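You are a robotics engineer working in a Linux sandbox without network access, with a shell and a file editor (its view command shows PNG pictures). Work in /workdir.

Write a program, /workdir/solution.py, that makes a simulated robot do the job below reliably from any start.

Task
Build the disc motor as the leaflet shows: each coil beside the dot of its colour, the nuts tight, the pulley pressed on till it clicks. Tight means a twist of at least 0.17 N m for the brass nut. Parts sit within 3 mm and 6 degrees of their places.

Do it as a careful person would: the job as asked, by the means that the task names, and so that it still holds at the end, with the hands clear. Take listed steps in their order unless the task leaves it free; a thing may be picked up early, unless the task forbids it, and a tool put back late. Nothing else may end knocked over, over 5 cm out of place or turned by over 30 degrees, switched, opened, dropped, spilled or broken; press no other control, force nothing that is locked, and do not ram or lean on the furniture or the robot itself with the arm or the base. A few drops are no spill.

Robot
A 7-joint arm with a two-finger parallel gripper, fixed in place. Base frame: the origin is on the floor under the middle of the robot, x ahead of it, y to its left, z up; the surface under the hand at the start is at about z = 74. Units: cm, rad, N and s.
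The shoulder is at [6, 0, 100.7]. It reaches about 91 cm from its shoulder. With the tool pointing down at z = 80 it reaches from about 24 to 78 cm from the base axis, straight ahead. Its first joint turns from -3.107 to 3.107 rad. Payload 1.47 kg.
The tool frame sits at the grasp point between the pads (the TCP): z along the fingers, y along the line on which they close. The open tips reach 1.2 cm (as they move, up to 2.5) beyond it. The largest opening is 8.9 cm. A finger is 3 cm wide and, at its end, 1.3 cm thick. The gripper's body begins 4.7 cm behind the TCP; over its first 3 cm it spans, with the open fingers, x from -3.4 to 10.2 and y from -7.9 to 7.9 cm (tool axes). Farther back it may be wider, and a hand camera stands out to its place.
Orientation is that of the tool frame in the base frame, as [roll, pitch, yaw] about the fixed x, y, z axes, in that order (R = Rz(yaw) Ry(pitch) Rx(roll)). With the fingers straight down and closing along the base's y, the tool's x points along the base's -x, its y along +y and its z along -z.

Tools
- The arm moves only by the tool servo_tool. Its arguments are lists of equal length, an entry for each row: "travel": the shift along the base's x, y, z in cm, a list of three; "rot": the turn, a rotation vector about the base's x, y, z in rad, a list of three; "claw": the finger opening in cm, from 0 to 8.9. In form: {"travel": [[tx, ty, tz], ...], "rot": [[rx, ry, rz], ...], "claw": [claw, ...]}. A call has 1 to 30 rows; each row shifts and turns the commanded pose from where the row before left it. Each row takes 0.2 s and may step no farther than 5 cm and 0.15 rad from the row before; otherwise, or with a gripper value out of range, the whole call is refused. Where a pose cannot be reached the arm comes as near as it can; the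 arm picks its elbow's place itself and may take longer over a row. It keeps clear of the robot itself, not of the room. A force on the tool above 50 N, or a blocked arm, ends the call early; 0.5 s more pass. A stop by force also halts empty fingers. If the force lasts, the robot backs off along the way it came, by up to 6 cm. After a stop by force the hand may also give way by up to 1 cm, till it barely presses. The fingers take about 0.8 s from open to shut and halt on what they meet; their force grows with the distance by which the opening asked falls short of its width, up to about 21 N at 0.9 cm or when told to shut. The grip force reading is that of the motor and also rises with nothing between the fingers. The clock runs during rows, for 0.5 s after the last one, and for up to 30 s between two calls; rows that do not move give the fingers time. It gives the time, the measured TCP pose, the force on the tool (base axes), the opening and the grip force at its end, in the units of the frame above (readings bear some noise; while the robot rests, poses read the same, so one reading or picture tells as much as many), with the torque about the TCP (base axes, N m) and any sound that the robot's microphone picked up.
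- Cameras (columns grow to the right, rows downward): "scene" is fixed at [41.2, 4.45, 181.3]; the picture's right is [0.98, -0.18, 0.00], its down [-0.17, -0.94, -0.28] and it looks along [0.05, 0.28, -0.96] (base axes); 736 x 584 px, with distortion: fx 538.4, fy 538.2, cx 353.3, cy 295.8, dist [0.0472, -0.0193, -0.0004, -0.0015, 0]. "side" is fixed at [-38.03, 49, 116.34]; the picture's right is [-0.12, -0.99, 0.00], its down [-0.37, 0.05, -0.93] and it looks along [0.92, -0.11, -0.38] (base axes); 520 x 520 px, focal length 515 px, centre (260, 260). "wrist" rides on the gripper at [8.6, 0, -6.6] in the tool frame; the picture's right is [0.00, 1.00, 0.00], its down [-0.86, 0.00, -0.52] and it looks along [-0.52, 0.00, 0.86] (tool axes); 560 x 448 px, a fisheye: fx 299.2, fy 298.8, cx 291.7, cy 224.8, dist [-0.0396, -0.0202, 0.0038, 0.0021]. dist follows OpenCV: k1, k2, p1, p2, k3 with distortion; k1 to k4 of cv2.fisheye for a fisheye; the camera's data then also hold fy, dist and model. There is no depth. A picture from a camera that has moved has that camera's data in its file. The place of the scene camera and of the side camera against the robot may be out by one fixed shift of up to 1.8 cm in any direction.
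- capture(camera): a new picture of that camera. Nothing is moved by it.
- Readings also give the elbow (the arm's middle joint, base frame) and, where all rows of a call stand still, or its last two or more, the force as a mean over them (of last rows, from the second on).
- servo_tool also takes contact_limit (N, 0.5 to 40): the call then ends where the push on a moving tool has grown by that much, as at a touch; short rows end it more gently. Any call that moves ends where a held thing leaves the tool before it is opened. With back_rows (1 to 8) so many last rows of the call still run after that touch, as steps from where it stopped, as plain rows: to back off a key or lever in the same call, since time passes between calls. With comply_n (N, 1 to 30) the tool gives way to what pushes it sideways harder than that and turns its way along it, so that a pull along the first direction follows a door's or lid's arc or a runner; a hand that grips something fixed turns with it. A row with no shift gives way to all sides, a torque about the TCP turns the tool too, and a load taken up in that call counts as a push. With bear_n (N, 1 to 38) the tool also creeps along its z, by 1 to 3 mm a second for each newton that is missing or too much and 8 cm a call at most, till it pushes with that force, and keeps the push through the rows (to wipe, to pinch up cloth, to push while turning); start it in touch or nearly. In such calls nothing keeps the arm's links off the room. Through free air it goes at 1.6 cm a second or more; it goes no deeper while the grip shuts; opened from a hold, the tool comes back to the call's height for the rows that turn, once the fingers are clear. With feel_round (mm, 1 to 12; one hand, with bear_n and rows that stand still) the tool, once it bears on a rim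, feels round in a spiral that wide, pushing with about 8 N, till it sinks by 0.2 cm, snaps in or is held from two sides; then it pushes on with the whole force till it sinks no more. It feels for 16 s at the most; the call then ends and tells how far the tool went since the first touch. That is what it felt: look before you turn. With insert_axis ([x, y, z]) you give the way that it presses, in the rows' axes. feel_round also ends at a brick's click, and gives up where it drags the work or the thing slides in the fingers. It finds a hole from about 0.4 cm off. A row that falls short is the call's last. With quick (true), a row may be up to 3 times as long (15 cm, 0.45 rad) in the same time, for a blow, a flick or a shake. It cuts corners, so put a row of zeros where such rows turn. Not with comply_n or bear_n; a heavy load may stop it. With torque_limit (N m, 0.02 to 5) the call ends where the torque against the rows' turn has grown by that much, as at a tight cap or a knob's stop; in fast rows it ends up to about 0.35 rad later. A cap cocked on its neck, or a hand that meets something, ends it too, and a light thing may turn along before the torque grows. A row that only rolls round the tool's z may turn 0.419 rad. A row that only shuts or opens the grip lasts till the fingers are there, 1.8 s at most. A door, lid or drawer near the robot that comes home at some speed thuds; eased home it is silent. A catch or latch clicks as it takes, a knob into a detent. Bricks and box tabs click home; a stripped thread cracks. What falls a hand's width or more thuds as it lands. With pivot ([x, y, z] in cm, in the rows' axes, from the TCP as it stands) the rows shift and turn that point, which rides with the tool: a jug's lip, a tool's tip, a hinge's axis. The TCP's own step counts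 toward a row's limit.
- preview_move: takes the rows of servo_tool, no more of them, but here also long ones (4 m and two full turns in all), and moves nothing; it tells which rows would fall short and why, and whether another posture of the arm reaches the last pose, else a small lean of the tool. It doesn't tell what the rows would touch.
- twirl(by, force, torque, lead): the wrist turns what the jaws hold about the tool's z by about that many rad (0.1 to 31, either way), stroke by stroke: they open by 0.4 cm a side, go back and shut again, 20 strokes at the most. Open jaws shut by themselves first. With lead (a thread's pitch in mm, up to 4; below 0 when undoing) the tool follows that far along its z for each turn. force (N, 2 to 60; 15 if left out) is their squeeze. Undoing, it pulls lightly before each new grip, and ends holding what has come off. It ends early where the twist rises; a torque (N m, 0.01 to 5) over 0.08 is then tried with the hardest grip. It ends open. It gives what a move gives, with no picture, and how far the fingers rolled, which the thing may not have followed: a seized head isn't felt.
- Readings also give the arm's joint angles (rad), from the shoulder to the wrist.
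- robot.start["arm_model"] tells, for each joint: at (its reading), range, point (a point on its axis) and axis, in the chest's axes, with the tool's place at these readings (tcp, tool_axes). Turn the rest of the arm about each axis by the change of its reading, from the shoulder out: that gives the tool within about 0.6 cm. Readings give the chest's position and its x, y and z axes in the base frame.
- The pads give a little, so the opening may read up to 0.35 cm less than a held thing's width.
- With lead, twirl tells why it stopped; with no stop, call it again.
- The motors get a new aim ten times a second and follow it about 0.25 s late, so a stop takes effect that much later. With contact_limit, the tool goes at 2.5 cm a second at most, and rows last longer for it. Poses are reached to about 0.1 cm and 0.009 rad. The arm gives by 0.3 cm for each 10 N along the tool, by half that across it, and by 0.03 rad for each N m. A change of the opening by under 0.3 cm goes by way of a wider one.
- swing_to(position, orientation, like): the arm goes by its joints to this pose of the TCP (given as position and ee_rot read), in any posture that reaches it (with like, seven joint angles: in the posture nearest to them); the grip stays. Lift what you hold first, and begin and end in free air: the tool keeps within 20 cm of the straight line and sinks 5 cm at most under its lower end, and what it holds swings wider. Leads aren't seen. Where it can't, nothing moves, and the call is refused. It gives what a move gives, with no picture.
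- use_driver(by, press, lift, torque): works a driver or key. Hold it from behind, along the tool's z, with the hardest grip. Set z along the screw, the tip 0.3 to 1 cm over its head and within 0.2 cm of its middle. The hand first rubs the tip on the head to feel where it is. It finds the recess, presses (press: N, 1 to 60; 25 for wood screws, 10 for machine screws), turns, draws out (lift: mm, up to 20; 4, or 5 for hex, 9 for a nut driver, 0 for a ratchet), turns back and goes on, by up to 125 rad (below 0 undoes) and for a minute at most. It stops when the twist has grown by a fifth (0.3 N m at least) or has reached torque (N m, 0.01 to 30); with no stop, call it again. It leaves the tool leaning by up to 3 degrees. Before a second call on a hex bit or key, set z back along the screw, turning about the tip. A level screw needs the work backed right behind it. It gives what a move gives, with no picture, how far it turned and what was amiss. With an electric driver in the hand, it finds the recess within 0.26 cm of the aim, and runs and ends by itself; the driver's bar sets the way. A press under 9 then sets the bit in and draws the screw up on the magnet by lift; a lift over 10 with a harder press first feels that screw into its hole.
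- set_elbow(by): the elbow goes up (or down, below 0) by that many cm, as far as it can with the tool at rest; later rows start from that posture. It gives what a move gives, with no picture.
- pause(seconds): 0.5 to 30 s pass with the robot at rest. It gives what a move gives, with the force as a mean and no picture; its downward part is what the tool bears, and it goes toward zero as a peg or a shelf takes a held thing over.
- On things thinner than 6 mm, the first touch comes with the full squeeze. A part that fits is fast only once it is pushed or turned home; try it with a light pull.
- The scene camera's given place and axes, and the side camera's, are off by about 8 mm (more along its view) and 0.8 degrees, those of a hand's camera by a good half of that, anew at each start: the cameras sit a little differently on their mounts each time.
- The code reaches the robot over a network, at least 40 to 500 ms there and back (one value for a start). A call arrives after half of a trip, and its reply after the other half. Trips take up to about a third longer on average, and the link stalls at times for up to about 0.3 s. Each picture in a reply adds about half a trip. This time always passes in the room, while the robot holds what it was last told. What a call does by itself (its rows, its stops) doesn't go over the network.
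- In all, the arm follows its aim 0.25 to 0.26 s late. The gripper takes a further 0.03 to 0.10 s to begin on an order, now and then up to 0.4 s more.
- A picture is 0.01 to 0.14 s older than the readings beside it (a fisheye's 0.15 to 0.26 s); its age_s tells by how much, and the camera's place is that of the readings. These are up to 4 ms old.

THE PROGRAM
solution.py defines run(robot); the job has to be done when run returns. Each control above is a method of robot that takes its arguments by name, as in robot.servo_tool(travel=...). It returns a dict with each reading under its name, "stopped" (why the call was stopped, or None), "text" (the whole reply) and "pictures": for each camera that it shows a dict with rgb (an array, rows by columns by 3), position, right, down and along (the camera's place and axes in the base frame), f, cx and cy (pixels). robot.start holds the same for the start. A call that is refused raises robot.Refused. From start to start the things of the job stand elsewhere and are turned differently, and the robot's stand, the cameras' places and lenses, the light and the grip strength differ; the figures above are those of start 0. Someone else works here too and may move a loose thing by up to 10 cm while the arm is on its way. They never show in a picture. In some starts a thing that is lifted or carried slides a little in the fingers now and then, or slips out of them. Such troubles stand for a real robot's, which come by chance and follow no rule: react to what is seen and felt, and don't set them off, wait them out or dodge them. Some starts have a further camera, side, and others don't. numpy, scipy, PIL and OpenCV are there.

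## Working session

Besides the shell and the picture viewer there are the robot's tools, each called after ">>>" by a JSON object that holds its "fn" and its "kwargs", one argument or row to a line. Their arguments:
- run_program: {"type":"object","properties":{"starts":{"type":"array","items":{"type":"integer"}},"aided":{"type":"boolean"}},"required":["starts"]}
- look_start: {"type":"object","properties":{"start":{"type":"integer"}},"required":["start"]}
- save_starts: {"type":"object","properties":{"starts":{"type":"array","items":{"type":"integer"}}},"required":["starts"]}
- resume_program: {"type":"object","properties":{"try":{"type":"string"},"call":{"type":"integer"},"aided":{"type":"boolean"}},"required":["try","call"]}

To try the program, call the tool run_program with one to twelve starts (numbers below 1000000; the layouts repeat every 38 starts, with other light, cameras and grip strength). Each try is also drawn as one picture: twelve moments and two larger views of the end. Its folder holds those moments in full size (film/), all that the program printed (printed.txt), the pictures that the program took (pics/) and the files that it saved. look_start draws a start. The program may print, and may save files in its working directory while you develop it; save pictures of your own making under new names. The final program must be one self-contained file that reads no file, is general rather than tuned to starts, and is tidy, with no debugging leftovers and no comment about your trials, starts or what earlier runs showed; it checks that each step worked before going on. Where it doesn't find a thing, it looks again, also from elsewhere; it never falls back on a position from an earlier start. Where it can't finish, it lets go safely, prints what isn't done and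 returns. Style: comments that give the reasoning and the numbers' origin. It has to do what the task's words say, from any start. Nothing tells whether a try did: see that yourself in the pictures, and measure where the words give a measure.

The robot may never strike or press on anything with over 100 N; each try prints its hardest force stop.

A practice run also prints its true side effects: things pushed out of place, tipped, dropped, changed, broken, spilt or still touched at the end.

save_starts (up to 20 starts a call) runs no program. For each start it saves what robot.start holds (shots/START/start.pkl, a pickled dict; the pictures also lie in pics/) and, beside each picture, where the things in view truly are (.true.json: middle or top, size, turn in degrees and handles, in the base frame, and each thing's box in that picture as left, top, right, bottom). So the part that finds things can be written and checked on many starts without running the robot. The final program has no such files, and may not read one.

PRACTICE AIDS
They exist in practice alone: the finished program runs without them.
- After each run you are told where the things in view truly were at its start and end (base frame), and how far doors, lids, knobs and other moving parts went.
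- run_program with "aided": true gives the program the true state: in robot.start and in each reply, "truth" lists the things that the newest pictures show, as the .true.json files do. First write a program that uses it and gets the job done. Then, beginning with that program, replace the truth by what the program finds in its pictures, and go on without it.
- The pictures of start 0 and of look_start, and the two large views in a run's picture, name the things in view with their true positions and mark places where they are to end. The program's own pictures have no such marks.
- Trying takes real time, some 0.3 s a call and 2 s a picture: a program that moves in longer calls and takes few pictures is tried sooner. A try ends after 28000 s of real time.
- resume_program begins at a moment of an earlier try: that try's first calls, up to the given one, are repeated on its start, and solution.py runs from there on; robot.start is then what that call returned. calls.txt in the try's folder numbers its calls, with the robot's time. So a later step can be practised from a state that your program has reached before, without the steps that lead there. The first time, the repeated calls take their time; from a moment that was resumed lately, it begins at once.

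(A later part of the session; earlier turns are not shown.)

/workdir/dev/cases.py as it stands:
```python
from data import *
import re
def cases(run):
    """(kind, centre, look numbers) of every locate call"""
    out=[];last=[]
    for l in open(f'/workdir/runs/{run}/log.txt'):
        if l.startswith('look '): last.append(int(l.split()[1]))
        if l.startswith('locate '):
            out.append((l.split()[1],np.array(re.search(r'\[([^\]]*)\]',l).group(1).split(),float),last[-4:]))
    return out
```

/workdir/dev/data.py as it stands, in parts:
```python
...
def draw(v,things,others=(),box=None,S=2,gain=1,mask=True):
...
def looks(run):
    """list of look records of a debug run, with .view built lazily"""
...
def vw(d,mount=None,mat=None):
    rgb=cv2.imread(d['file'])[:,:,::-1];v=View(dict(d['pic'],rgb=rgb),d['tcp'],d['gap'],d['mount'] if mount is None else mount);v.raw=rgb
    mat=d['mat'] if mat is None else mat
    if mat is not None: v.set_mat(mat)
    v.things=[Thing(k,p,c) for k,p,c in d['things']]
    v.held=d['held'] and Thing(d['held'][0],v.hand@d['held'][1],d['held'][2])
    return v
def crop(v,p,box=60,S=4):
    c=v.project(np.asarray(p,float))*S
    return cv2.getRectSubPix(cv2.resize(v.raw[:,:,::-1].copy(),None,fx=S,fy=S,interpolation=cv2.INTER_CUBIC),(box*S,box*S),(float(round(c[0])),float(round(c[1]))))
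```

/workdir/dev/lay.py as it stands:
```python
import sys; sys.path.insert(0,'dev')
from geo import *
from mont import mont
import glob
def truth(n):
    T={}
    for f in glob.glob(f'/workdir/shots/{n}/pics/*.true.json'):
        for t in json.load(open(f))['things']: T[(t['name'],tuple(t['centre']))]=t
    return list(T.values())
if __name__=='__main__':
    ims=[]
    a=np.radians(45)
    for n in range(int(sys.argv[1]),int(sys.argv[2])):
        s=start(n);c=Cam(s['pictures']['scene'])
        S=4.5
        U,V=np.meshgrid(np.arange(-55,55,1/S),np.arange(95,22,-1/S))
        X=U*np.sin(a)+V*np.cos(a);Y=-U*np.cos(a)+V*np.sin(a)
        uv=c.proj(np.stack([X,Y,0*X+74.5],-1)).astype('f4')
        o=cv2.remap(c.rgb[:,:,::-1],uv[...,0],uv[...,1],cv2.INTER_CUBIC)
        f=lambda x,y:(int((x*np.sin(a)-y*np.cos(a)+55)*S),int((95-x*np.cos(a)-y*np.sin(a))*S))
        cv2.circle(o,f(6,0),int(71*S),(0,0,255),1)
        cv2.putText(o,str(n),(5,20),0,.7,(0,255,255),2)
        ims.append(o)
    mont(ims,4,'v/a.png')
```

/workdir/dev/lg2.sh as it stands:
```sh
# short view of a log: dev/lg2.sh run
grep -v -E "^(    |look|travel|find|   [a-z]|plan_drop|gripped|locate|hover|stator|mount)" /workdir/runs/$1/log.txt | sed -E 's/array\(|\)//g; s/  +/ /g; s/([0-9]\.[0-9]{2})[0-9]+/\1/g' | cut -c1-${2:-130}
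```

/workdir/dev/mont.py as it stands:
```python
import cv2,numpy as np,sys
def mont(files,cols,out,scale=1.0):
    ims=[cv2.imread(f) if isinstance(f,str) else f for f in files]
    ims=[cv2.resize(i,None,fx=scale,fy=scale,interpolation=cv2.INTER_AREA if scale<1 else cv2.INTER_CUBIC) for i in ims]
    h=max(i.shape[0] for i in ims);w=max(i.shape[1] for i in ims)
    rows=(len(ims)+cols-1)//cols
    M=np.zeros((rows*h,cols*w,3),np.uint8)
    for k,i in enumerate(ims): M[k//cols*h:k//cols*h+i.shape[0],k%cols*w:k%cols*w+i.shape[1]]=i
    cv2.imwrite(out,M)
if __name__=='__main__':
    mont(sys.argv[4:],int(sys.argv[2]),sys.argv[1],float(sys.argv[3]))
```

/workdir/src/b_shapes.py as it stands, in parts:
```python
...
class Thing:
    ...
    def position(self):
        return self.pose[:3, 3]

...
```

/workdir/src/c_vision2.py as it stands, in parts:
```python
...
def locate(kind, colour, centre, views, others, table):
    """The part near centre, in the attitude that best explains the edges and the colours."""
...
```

```bash
cd /workdir; for s in 5 10; do echo == $s; bash dev/lg2.sh 015_start$s | grep -v -E "^(PICK|HUNT motor|REFU)"; done; cat > dev/t5.py <<'E'
from cases import *
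import data; data.log=lambda *a:None
ims=[]
for run,idx in (('015_start8',(1,2,)),):
    L=looks(run);C=cases(run)
    for i in idx:
        kind,c,ls=C[i];V=[vw(L[n]) for n in ls];th=V[0].things;t=locate(kind,None,c,V,th,th[0].position[2]);print(run,i,kind,c,ls,t.score,t.middle)
        ims+=[draw(v,[t],box=70,S=4) for v in V]+[crop(v,t.middle,70,4) for v in V]
mont(ims,4,'/workdir/v/a.png')
E
cd dev; python3 t5.py
```

```text
== 5
TEST nut
TROUBLE it found no way there; nothing moved
SET DOWN nut [65.35 -8.8 74. ] (0, -0.40
held nut 0.47 0.52 0.52 [ 0.02 -0.02 -0.04] [ 0. -1.14 -0. ]
TEST shaft
SET DOWN shaft [46.14 36.12 74. ] (0, -0.40
held shaft 0.46 0.5 0.5 [-0.01 -0.01 -0.1 ] [-0. -1.73 -0. ]
TEST skipped
TEST bearing
EXAMINED bearing 0.71 0.86 [26.17 41.37 74.6 ] lean 0.0
plan bearing [3.66, 2.67, [26.17, 41.37, 77.12, 1.12, 0. ], 2.8, 4.2]
TEST taken [-0. -0. -1.] 330.6
SET DOWN bearing [24.66 39.85 74. ] (0, -0.00
held bearing 0.62 0.62 0.62 [-0.04 -0.01 0.04] [ 0. -0.33 0. ]
TEST sleeve
TROUBLE it found no way there; nothing moved
SET DOWN sleeve [32.68 51.5 74. ] (0, -0.40
held sleeve 0.44 0.48 0.48 [ 0.06 -0. -0.12] [ 0. -1.51 -0. ]
TEST pulley
TROUBLE it found no way there; nothing moved
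TEST coil
EXAMINED coil 0.19 0.61 [22.59 43.18 75.53] lean 88.27
TROUBLE not seen
EXAMINED coil 0.69 0.86 [22.82 42.96 75.21] lean 0.0
TEST nut
EXAMINED nut 0.54 0.47 [ 62.73 -10.26 75.08] lean 179.32
TEST invert
held nut 0.46 0.47 0.47 [-0.06 0. 0.04] [-0. 1.2 -0. ]
EXAMINED nut 0.54 0.46 [51.53 4.58 75.1 ] lean 179.14
plan nut [5.55, 0.73, [52.33, 4.29, 76.86, -0.35, -0.2 ], 2.5, 3.9]
held nut 0.47 0.49 0.49 [-0.1 -0. 0.09] [0. 1.05 0. ]
SET DOWN nut [51.8 4.26 74. ] (1.57, 1.10
held nut 0.32 0.34 0.34 [-0.02 0. 0.04] [ 0. -0.1 0. ]
EXAMINED nut 0.14 0.40 [51.91 4.11 74.99] lean 0.0
TROUBLE the part did not stay where it was put
HUNT nut None [(0.77, [52.06, 4.09, 74.99], (0.31, [43.26, 2.09, 74.99], (0.26, [40.86, 4.49, 74.99]]
EXAMINED nut 0.15 0.40 [51.92 4.08 74.99] lean 0.0
EXAMINED nut 0.14 0.09 [61.24 34.14 85.28] lean 11.03
EXAMINED nut 0.17 0.17 [45.05 20.94 76.21] lean 60.68
EXAMINED nut 0.14 0.02 [61.97 34.73 84.32] lean 62.04
EXAMINED nut 0.17 0.17 [40.63 4.98 74.82] lean 93.93
EXAMINED nut 0.18 0.15 [38.3 7.09 75.3 ] lean 87.55
real 1347.97
== 10
TEST nut
EXAMINED nut 0.29 0.46 [65.47 -0.17 74.99] lean 10.92
plan nut [4.84, 0.73, [66.16, 0.05, 77.06, 0.3 , 0. ], 2.5, 3.9]
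held nut 0.07 0.14 0.2 [ 0.69 -0.03 -0.05] [0. 0.93 0. ]
SET DOWN nut [65.99 -1.12 73.96] (0, -0.20
held nut 0.06 0.07 0.28 [-0.65 -0.03 -0.18] [ -0. -16.96 0. ]
plan nut [3.66, 3.84, [66.05, -1.11, 77.35, -0.02, 0. ], 2.5, 3.9]
TROUBLE the nut is not where it was
EXAMINED rotor 0.62 0.81 [62.38 9.07 75.04] lean 0.0
HUNT nut None [(0.81, [64.79, -1.25, 74.96], (0.15, [ 73.59, -16.45, 74.96], (0.13, [78.79, 39.95, 74.96]]
EXAMINED nut 0.36 0.50 [64.95 -1.25 75.22] lean 89.1
TEST coil
TROUBLE the coil slipped out of the fingers
EXAMINED coil 0.71 0.90 [31.93 48.52 75.18] lean 0.0
HUNT nut None [(0.35, [64.79, -1.25, 74.96], (0.15, [25.99, 26.35, 74.96], (0.1, [32.39, 20.35, 74.96]]
EXAMINED nut 0.37 0.51 [64.95 -1.26 75.2 ] lean 88.81
TEST bearing
TROUBLE it found no way there; nothing moved
SET DOWN bearing [33.25 29.28 73.96] (0, 0.6
held bearing 0.79 0.81 0.81 [ 0.02 -0. 0.01] [-0. 0.57 0. ]
EXAMINED bearing 0.73 0.74 [33.43 29.31 74.56] lean 0.0
HUNT nut None [(0.27, [64.79, -1.25, 74.96], (0.06, [78.79, 39.95, 74.96], (0.05, [ 9.19, 76.35, 74.96]]
EXAMINED nut 0.27 0.42 [64.78 -1.61 74.98] lean 86.71
EXAMINED nut 0.17 0.19 [49.4 37.16 76.27] lean 60.37
EXAMINED nut 0.17 0.17 [42.76 28.31 76.24] lean 59.2
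EXAMINED nut 0.14 0.14 [46.15 25.05 77.35] lean 86.28
SHORT ['out of reach, approached as far as the arm can: row 11 (row 11: the arm is stretched; short by 0.1 cm and 0.07 rad']
EXAMINED nut 0.23 0.29 [75.94 38.11 74.98] lean 89.78
EXAMINED nut 0.3 0.05 [10.87 78.74 74.64] lean 93.54
TEST nut
SHORT ['out of reach, approached as far as the arm can: row 25 (row 25: the arm is stretched; short by 1.1 cm and 0.05 rad']
EXAMINED nut 0.28 0.39 [65.19 -8.95 74.77] lean 14.91
TROUBLE not seen
HUNT nut None [(0.78, [64.79, -1.25, 74.96], (0.46, [65.19, -8.85, 74.96], (0.19, [ 73.59, -16.45, 74.96]]
EXAMINED nut 0.26 0.45 [64.89 -1.59 75.25] lean 85.74
EXAMINED nut 0.16 0.21 [49.08 37.12 76.17] lean 59.24
EXAMINED nut 0.15 0.10 [43.58 27.21 76.99] lean 57.32
EXAMINED nut 0.14 -0.01 [54.01 34.51 76.78] lean 90.3
EXAMINED nut 0.39 0.41 [65.38 -8.9 75.24] lean 89.53
HUNT nut None [(0.78, [64.79, -1.25, 74.96], (0.19, [ 73.59, -16.45, 74.96], (0.14, [ 76.39, -19.65, 74.96]]
EXAMINED nut 0.37 0.52 [64.95 -1.25 75.24] lean 89.37
real 1368.06
015_start8 1 nut [ 61.11 -10.02  75.44] [27, 28, 29, 30] 0.2007084723501355 [61.096 -9.802 74.997]
015_start8 2 nut [ 61.12 -10.16  75.  ] [42, 43, 44, 45] 0.15496537345612696 [ 61.198 -10.121  74.997]
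```

View /workdir/v/a.png

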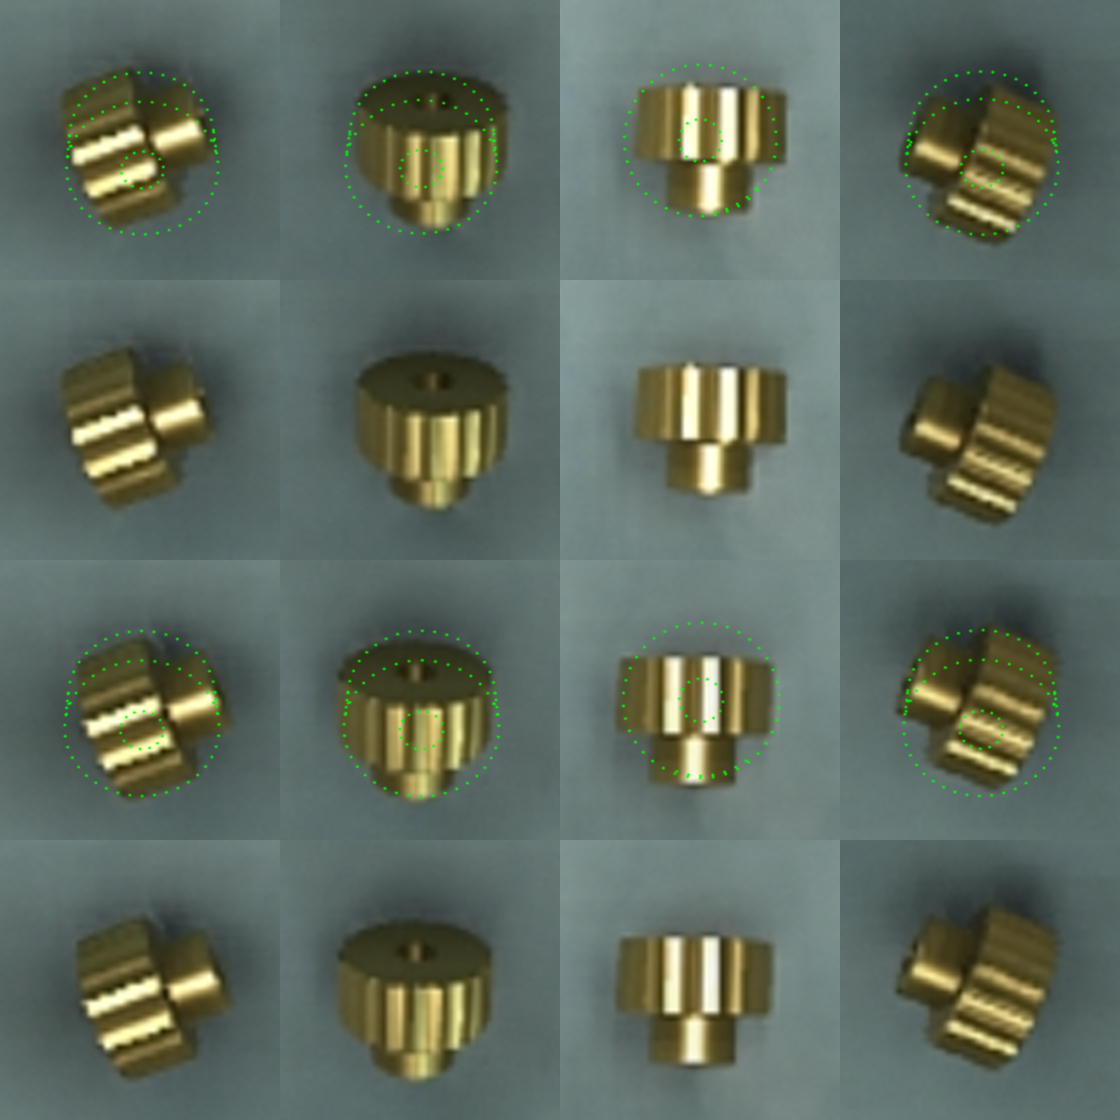

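```bash
cd /workdir && wc -l src/* && cat dev/build.sh && ls runs | tail -20
```

```text
   57 src/a_head.py
    5 src/a_log.py
  145 src/b_shapes.py
  237 src/c_vision.py
  294 src/c_vision2.py
  202 src/d_arm.py
  777 src/e_job.py
   41 src/f_test.py
 1758 total
# dev/build.sh [final]: joins src/*.py into solution.py; "final" strips the #DBG lines
cd /workdir; if [ "$1" = final ]; then cat src/*.py | grep -v '#DBG' > solution.py; else cat src/*.py > solution.py; fi; python3 -c "import solution"
013_start10
013_start11
013_start12
013_start2
013_start25
013_start3
013_start33
013_start5
013_start6
013_start7
013_start8
013_start9
014_start12
014_start2
014_start5
014_start9
015_start10
015_start3
015_start5
015_start8
```

```bash
cd /workdir && cat src/a_head.py src/a_log.py src/b_shapes.py
```

```text
"""Assemble the disc motor with a 7-joint arm, a parallel gripper and the wrist camera.

Units are cm, rad, N and s. A pose is a 4 x 4 matrix in the base frame.
"""
from collections import Counter, namedtuple
from itertools import product

import cv2
import numpy as np
from scipy.ndimage import gaussian_filter
from scipy.optimize import least_squares
from scipy.spatial import cKDTree
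from scipy.spatial.transform import Rotation

TAU = 2 * np.pi
UP = np.array([0.0, 0.0, 1.0])


# ---------------------------------------------------------------- geometry

def wrap(angle, period=TAU):
    return (angle + period / 2) % period - period / 2


def heading(angle):
    return np.array([np.cos(angle), np.sin(angle), 0.0])


def make_pose(position=(0, 0, 0), turn=(0, 0, 0)):
    pose = np.eye(4)
    pose[:3, :3] = cv2.Rodrigues(np.array(turn, float))[0]
    pose[:3, 3] = position
    return pose


def apply(pose, points):
    return np.asarray(points, float) @ pose[:3, :3].T + pose[:3, 3]


def yaw_of(pose):
    return np.arctan2(pose[1, 0], pose[0, 0])


def lean_of(pose):
    return np.arccos(np.clip(pose[2, 2], -1, 1))


def nudged(pose, step):
    """The pose shifted by step[:3] and turned about its own origin by step[3:], in base axes."""
    result = make_pose(pose[:3, 3] + step[:3], step[3:])
    result[:3, :3] = result[:3, :3] @ pose[:3, :3]
    return result


def around(radius, degrees):
    return [tuple(radius * heading(a)[:2]) for a in np.radians(degrees)]

import pickle, time, os  #DBG
np.set_printoptions(precision=2, suppress=True, linewidth=250, legacy='1.25')  #DBG
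LOG = None  #DBG
def log(*a):  #DBG
    print(*[round(x, 2) if isinstance(x, float) else x for x in a], file=LOG, flush=True)  #DBG

# ---------------------------------------------------------------- the kit

class Shape:
    """A part as upright cylinders and edges, with the origin under the middle of its foot.

    drums (x, y, radius, bottom, top) are real cylinders and give edges; fill only stands in for
    other matter, which hides things and is in the way. rings (x, y, radius, z) and lines
    (from, to) are further edges.
    """

    def __init__(self, drums=(), rings=(), lines=(), fill=()):
        self.drums = np.array(drums, float).reshape(-1, 5)
        self.solids = np.array([*drums, *fill], float).reshape(-1, 5)
        self.radius = (np.hypot(*self.solids[:, :2].T) + self.solids[:, 2]).max()
        self.height = self.solids[:, 4].max()
        self.middle = self.height / 2 * UP
        self.extent = np.hypot(self.radius, self.height / 2)
        self.rings = list(rings)  #DBG
        self.skin = np.vstack([self.skin_of(*solid) for solid in self.solids])
        points, tangents = [], []
        for x, y, r, z in [*rings, *[(x, y, r, z) for x, y, r, *ends in drums for z in ends]]:
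            a = np.linspace(0, TAU, int(np.clip(TAU * r / 0.2, 14, 90)), endpoint=False)
            points.append(np.c_[x + r * np.cos(a), y + r * np.sin(a), np.full(len(a), z)])
            tangents.append(np.c_[-np.sin(a), np.cos(a), 0 * a])
        for start, end in np.array(lines, float).reshape(-1, 2, 3):
            length = np.linalg.norm(end - start)
            points.append(np.linspace(start, end, int(np.clip(length / 0.3, 6, 40))))
            tangents.append(np.tile((end - start) / length, (len(points[-1]), 1)))
        self.points, self.tangents = np.vstack(points), np.vstack(tangents)

    @staticmethod
    def skin_of(x, y, r, bottom, top):
        """Points on a cylinder's side and ends, close enough together that no finger fits between."""
        circles = [(r, z) for z in np.linspace(top, bottom, int((top - bottom) / 1.5) + 2)]
        circles += [(inner, z) for inner in np.arange(0, r - 0.4, 0.8) for z in (bottom, top)]
        return [(x + dx, y + dy, z) for radius, z in circles
                for dx, dy in around(radius, np.linspace(0, 360, int(10 * radius) + 4)[1:])]

    def edges(self, eye):
        """Edge points and their tangents, with the outlines that the drums show to this eye."""
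        points, tangents = [self.points], [self.tangents]
        for x, y, r, bottom, top in self.drums:
            distance = np.hypot(eye[0] - x, eye[1] - y)
            z = np.arange(bottom + 0.15, top - 0.1, 0.25)
            if distance > 1.5 * r:
                for side in (-1, 1):
                    a = np.arctan2(eye[1] - y, eye[0] - x) + side * np.arccos(r / distance)
                    points.append([x, y, 0] + r * heading(a) + np.outer(z, UP))
                    tangents.append(np.tile(UP, (len(z), 1)))
        return np.vstack(points), np.vstack(tangents)

    def hides(self, points, eye):
        """Which points have a solid, shrunk by 0.4 mm, between them and the eye (own frame)."""
        ray = eye - points
        x, y, r, bottom, top = self.solids.T[:, :, None]
        dx, dy = points[:, 0] - x, points[:, 1] - y
        a = ray[:, 0] ** 2 + ray[:, 1] ** 2 + 1e-9
        b = (dx * ray[:, 0] + dy * ray[:, 1]) / a
        root = np.sqrt(np.maximum(b * b - (dx * dx + dy * dy - (r - 0.04) ** 2) / a, 0))
        rise = ray[:, 2] + 1e-9
        low, high = (bottom + 0.04 - points[:, 2]) / rise, (top - 0.04 - points[:, 2]) / rise
        enter = np.maximum(np.maximum(-b - root, np.minimum(low, high)), 0)
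        leave = np.minimum(np.minimum(-b + root, np.maximum(low, high)), 1)
        return (enter < leave).any(0)


POLES = around(4.4, range(0, 360, 60))
DOTS = around(7.1, range(0, 360, 60))
STUDS = around(8.0, (90, 210, 330))
WINDOWS = around(4.6, (90, 210, 330))
DECK = 1.8
RACK_HOLES = (-7.2, -2.4, 2.4, 7.2)

SHAPES = {
    'stator': Shape(
        drums=[*[(*p, 0.68, DECK, 4.25) for p in POLES], *[(*p, 0.29, DECK, 9.0) for p in STUDS]],
        rings=[(0, 0, 9.2, DECK), (0, 0, 1.45, 2.35), *[(*p, 0.57, DECK) for p in DOTS]],
        fill=[(0, 0, 9.2, 0, DECK), (0, 0, 1.85, DECK, 2.3),
              *[(x, -8.1, 1.2, DECK, 3.2) for x in (-1.2, 0, 1.2)]]),  # the terminal block
    'bearing': Shape([(0, 0, 1.39, 0, 1.2)], [(0, 0, r, z) for r in (1.15, 0.82, 0.62) for z in (0, 1.2)]),
    'coil': Shape([(0, 0, 1.59, 0.05, 2.43)], [(0, 0, 0.76, z) for z in (0.05, 2.43)]),
    'shaft': Shape([(0, 0, 0.58, 0.05, 1.1), (0, 0, 0.89, 1.1, 2.68), (0, 0, 0.58, 2.68, 8.1)],
                   [(0, 0, 0.47, 8.24)]),
    'rotor': Shape([(0, 0, 5.55, 0.05, 0.78), (0, 0, 1.38, 0.78, 2.15)], [(0, 0, 0.7, 2.15)]),
    'sleeve': Shape([(0, 0, 0.78, 0.05, 5.2)], [(0, 0, 0.41, z) for z in (0.05, 5.2)]),
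    'plate': Shape(
        drums=[(0, 0, 1.99, 0.45, 1.28), *[(*p, 0.88, 0.45, 0.73) for p in STUDS]],
        rings=[(0, 0, 1.49, 1.22), *[(*p, 1.19, 0.42) for p in WINDOWS],
               *[(*p, 0.38, 0.73) for p in STUDS]],
        lines=[[5.2 * heading(a) + s * heading(a + TAU / 4) + 0.4 * UP for s in (-6.8, 6.8)]
               for a in np.radians((30, 150, 270))],
        fill=[(0, 0, 5.2, 0, 0.4), *[(*p, 2.8, 0, 0.4) for p in around(4.8, (90, 210, 330))],
              *[(*p, 1.2, 0, 0.4) for p in STUDS]]),
    'nut': Shape([(0, 0, 0.7, 0.03, 0.86), (0, 0, 1.22, 0.86, 1.99)], [(0, 0, 0.34, z) for z in (0.03, 1.99)]),
    'pulley': Shape([(0, 0, 1.69, 0.03, 0.33), (0, 0, 1.69, 1.27, 1.59)], [(0, 0, 0.6, 0.03)],
                    fill=[(0, 0, 1.2, 0.33, 1.27)]),
    'rack': Shape(
        rings=[(x, 0, 0.88, 1.15) for x in RACK_HOLES],
        lines=[[(-10, y, 1.15), (10, y, 1.15)] for y in (-1.5, 1.5)]
        + [[(x, -1.4, 1.15), (x, 1.4, 1.15)] for x in (-10.05, 10.05)],
        fill=[(x, y, 0.75, 0, 1.15) for x in np.linspace(-9.4, 9.4, 24) for y in (-0.8, 0.8)]),
    # A 42 x 30 cm sheet on a stand: its foot runs along x, and it leans back by 31 degrees.
    'leaflet': Shape(
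        lines=[[(-21, 0, 0.2), (21, 0, 0.2)], *[[(x, 0, 0.2), (x, 15.45, 25.9)] for x in (-21, 21)]],
        fill=[(x, y, 1.5, 1.66 * y - 2.5, 1.66 * y) for x in np.linspace(-19.5, 19.5, 15)
              for y in np.arange(1.5, 16, 2.0)]),
}

TWO_ENDED = ('bearing', 'coil', 'sleeve')  # the same either way up


class Thing:
    def __init__(self, kind, pose, colour=None):
        self.kind, self.pose, self.colour = kind, pose, colour
        self.shape = SHAPES[kind]
        self.score = 0.0

    @property
    def position(self):
        return self.pose[:3, 3]

    @property
    def middle(self):
        return apply(self.pose, self.shape.middle)

    @property
    def skin(self):
        return apply(self.pose, self.shape.skin)

    @property
    def upright(self):
        return lean_of(self.pose) < 0.08

    def flipped(self):
        return Thing(self.kind, self.pose @ make_pose(2 * self.shape.middle, (np.pi, 0, 0)), self.colour)

    def local(self, points):
        return (points - self.position) @ self.pose[:3, :3]


def apart(one, other):
    """The level distance between the circles that enclose two things."""
    return np.hypot(*(one.position - other.position)[:2]) - one.shape.radius - other.shape.radius
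```

```bash
cd /workdir && cat src/c_vision.py
```

```text
# ---------------------------------------------------------------- seeing

# The wrist camera's nominal place on the tool: right, down, along and position as columns.
MOUNT = np.array([[0, -0.8559, -0.517, 8.63],
                  [1, 0, 0, 0],
                  [0, -0.517, 0.8559, -6.58],
                  [0, 0, 0, 1]])


def finger_tip(gap):
    """How far the tips reach beyond the TCP: they swing on 5.5 cm links, 1.2 open, 2.5 shut."""
    return np.sqrt(5.5 ** 2 - (gap / 2 - 0.9) ** 2) - 3.0


def finger_boxes(gap):
    """Tip, back and knuckle of both fingers as x, y and z spans in the tool frame."""
    tip = finger_tip(gap)
    steps = ((0.9, 1.6, 0), (1.4, 4.2, 1.4), (3.5, 9.0, 4.2))  # thickness; from, to behind the tip
    return [((-1.55, 1.55), sorted((s * gap / 2, s * (gap / 2 + thick))), (tip - back, tip - front))
            for s in (-1, 1) for thick, back, front in steps]


def sample(image, pixels):
    pixels = np.asarray(pixels, np.float32)
    flat = pixels.reshape(-1, pixels.shape[-2], 2)
    values = cv2.remap(image, flat, None, cv2.INTER_LINEAR, borderMode=cv2.BORDER_CONSTANT)
    return values.reshape(pixels.shape[:-1] + image.shape[2:])


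def tints(rgb):
    """Redness, blueness and brightness: the logarithms of red / green, blue / green and green."""
    red, green, blue = np.moveaxis(np.log(rgb + 5), -1, 0)
    return np.stack([red - green, blue - green, green], -1)


class View:
    """One picture of the wrist camera, with the hand's pose at that moment."""

    def __init__(self, picture, position, gap, mount):
        self.lens = np.array([picture['f'], picture['fy'], picture['cx'], picture['cy']])
        self.bend = picture['dist']
        # The picture's axes carry more digits than the tool's reading.
        axes = np.transpose([picture['right'], picture['down'], picture['along']])
        self.hand = make_pose(position)
        self.hand[:3, :3] = Rotation.from_matrix(axes @ MOUNT[:3, :3].T).as_matrix()
        self.gap = gap
        self.rgb = cv2.GaussianBlur(picture['rgb'].astype(np.float32), (0, 0), 0.6)
        self.ridges = self._ridges()
        self.haze = cv2.GaussianBlur(self.ridges, (0, 0), 1.6)  # for searching on a coarse grid
        self.set_mount(mount)

    def set_mount(self, mount):
        self.camera = self.hand @ mount
        self.eye = self.camera[:3, 3]
        self.free = self._free()

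    def project(self, points, camera=None):
        camera = self.camera if camera is None else camera
        q = (points - camera[:3, 3]) @ camera[:3, :3]
        r = np.hypot(q[..., 0], q[..., 1]) + 1e-9
        angle = np.minimum(np.arctan2(r, q[..., 2]), 1.4)
        a, k = angle * angle, self.bend
        scale = angle * (1 + a * (k[0] + a * (k[1] + a * (k[2] + a * k[3])))) / r
        return q[..., :2] * scale[..., None] * self.lens[:2] + self.lens[2:]

    def set_mat(self, mat):
        """Express the colours against the bench mat, which cancels colour cast and exposure."""
        self.tints = tints(self.rgb)
        plain = (np.abs(self.tints[..., :2] - mat).max(2) < 0.04) & (self.free > 0)
        self.tints -= np.float32([*mat, np.median(self.tints[plain if plain.any() else self.free > 0, 2])])

    def has_tone(self, tones):
        return np.max([cv2.inRange(self.tints, *np.transpose(TONES[tone])) for tone in tones], 0) / np.float32(255)

    def _free(self):
        """1 where the picture shows the room: not the lens's black rim, the fingers or the palm."""
        free = np.zeros(self.rgb.shape[:2], np.uint8)
        cv2.circle(free, tuple(self.lens[2:].astype(int)), 275, 1, -1)
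        free[:3], free[385:], free[:, :3], free[:, -3:] = 0, 0, 0, 0
        for box in finger_boxes(self.gap):
            points = lattice(*np.linspace(*np.transpose(box), 5).T)
            outline = self.project(apply(self.hand, points))
            cv2.fillConvexPoly(free, cv2.convexHull(np.rint(outline).astype(np.int32)), 0)
        return cv2.erode(free, np.ones((5, 5), np.uint8)).astype(np.float32)

    def _ridges(self):
        """Edge direction at twice its angle, of length near 1 on the crest of a clear edge."""
        light = cv2.GaussianBlur(np.log(self.rgb + 30), (0, 0), 0.6)
        gx, gy = (cv2.Scharr(light, -1, *d) / 32 for d in ((1, 0), (0, 1)))
        xx, yy, xy = (gx * gx).mean(2), (gy * gy).mean(2), (gx * gy).mean(2)
        crest = cv2.dilate(xx + yy, np.ones((3, 3), np.uint8))
        return np.dstack([xx - yy, 2 * xy]) / (crest + 0.015 ** 2)[..., None]

    def edges(self, thing, others=()):
        """The thing's edge points that nothing known hides (own frame), and their normals here."""
        eye = thing.local(self.eye)
        points, tangents = thing.shape.edges(eye)
        shown = ~thing.shape.hides(points, eye)
        world = apply(thing.pose, points)
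        for other in others:
            if other is not thing and other.kind != 'leaflet' and apart(other, thing) < 10:
                shown &= ~other.shape.hides(other.local(world), other.local(self.eye))
        points, tangents = points[shown], tangents[shown]
        along = (self.project(apply(thing.pose, points + 0.01 * tangents))
                 - self.project(apply(thing.pose, points)))
        along /= np.linalg.norm(along, axis=1, keepdims=True) + 1e-12
        return points, along[:, ::-1] * [1, -1]

    def agreement(self, pixels, normals, coarse=False):
        """How well the picture's edges at these pixels run as expected, from -1 to 1."""
        ridges = sample(self.haze if coarse else self.ridges, pixels)
        nx, ny = normals.T
        return ridges[..., 0] * (nx * nx - ny * ny) + ridges[..., 1] * 2 * nx * ny

    def snap_to_edges(self, pixels, normals, reach):
        """The nearest good edge along each normal, to a fraction of a pixel, and its weight."""
        steps = np.arange(-reach - 1, reach + 1.01, 0.25)
        line = pixels[:, None] + steps[:, None] * normals[:, None]
        profile = sample(self.rgb, line)
        slope = np.linalg.norm(profile[:, 6:] - profile[:, :-6], axis=2)
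        steps, left, middle, right = steps[4:-4], slope[:, :-2], slope[:, 1:-1], slope[:, 2:]
        merit = np.sqrt(middle) * np.exp(-(steps / reach) ** 2) * (middle >= np.maximum(left, right))
        best = np.arange(len(pixels)), merit.argmax(1)
        shift = 0.125 * (left - right)[best] / np.minimum((left - 2 * middle + right)[best], -1e-6)
        found = pixels + normals * (steps[best[1]] + np.clip(shift, -0.25, 0.25))[:, None]
        weight = np.clip(2 * self.agreement(found, normals) - 0.4, 0, 1)
        return found, weight * (sample(self.free, found) > 0.99) * (merit[best] > 0)


def tally(thing, views, others, shifts, coarse):
    """Summed edge agreement and number of edge points in view, for each shift of the thing."""
    shifts = np.asarray(shifts, float)
    total, count = np.zeros((2, len(shifts)))
    for view in views:
        points, normals = view.edges(thing, others)
        if len(points):
            pixels = view.project(apply(thing.pose, points) + shifts[:, None])
            free = sample(view.free, pixels)
            total += (view.agreement(pixels, normals, coarse) * free).sum(1)
            count += free.sum(1)
    return total, count


def scores(thing, views, others=(), shifts=((0, 0, 0),), coarse=False):
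    """Mean edge agreement, 0 to 1. Ten blank points are added so that a few lucky ones don't count."""
    total, count = tally(thing, views, others, shifts, coarse)
    return total / (count + 10)


def evidence(thing, views, others, shifts=((0, 0, 0),), coarse=False):
    """Agreement beyond chance. Unlike the mean it grows with each further edge that is explained."""
    total, count = tally(thing, views, others, shifts, coarse)
    return total - (0.08 if coarse else 0.2) * count


def lattice(*axes):
    return np.stack(np.meshgrid(*axes), -1).reshape(-1, len(axes))


def slide(thing, views, others, span, step):
    """Move the thing to its best place on a level grid."""
    axis = np.arange(-span, span + step / 2, step)
    shifts = lattice(axis, axis, [0])
    result = scores(thing, views, others, shifts, coarse=True)
    thing.pose = make_pose(shifts[result.argmax()]) @ thing.pose
    return result.max()


def spin(thing, views, others, turns):
    """Turn the thing about the vertical by the best of these angles."""
    poses = [nudged(thing.pose, [0, 0, 0, 0, 0, turn]) for turn in turns]
    result = [scores(Thing(thing.kind, pose), views, others, coarse=True)[0] for pose in poses]
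    thing.pose = poses[int(np.argmax(result))]
    return max(result)


def match_edges(thing, view, others, reach):
    points, normals = view.edges(thing, others)
    if not len(points):
        return points, normals, normals, np.zeros(0)
    return (points, normals,
            *view.snap_to_edges(view.project(apply(thing.pose, points)), normals, reach))


def fit(thing, views, others, freedoms, reaches=(3, 2, 1.5)):
    """Refine the pose on the edges. Each row of freedoms is a step (see nudged) of likely size."""
    freedoms, start = np.asarray(freedoms, float), thing.pose
    amounts = np.zeros(len(freedoms))
    for reach in reaches:
        matches = [(view, *match_edges(thing, view, others, reach)) for view in views]

        def misfit(amounts):
            pose = nudged(start, amounts @ freedoms)
            return np.concatenate([0.4 * amounts] + [
                weight * ((view.project(apply(pose, points)) - found) * normals).sum(1)
                for view, points, normals, found, weight in matches])

        amounts = least_squares(misfit, amounts, loss='cauchy', f_scale=0.3 * reach, max_nfev=12).x
        thing.pose = nudged(start, amounts @ freedoms)
    return scores(thing, views, others)[0]


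LEVEL = np.diag([0.5, 0.5, 0, 0, 0, 0])[:2]
LEVEL_AND_YAW = np.diag([0.5, 0.5, 0, 0, 0, 0.1])[[0, 1, 5]]
ANY_WAY = np.diag([0.5, 0.5, 0.5, 0.2, 0.2, 0.2])


def calibrate(stator, views):
    """The camera's true mount, fitted together with the stator's pose on views from all round."""
    copies = [Thing('stator', stator.pose) for _ in views]
    for copy, view in zip(copies, views):
        slide(copy, [view], (), 2.0, 0.2)
        fit(copy, [view], (), np.diag([0.5, 0.5, 0.5, 0.02, 0.02, 0.05]), (6, 4, 3, 2))
    start, x = stator.pose, np.zeros(10)
    likely = np.array([0.5, 0.5, 0.5, 0.012, 0.012, 0.012, 2, 2, 1, 0.1])

    def unpack(x):
        x = x * likely
        return MOUNT @ make_pose(x[:3], x[3:6]), nudged(start, [*x[6:9], 0, 0, x[9]])

    for reach in (1.5, 2, 1.5, 1.5):
        matches = [(view, *match_edges(copy, view, (), reach)) for copy, view in zip(copies, views)]

        def misfit(x):
            mount, pose = unpack(x)
            return np.concatenate([0.4 * x] + [
                weight * ((view.project(apply(pose, points), view.hand @ mount) - found) * normals).sum(1)
                for view, points, normals, found, weight in matches])

        x = least_squares(misfit, least_squares(misfit, x).x, loss='cauchy', f_scale=0.4).x
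        mount, stator.pose = unpack(x)
        for copy, view in zip(copies, views):
            copy.pose = stator.pose
            view.set_mount(mount)
    return mount
```

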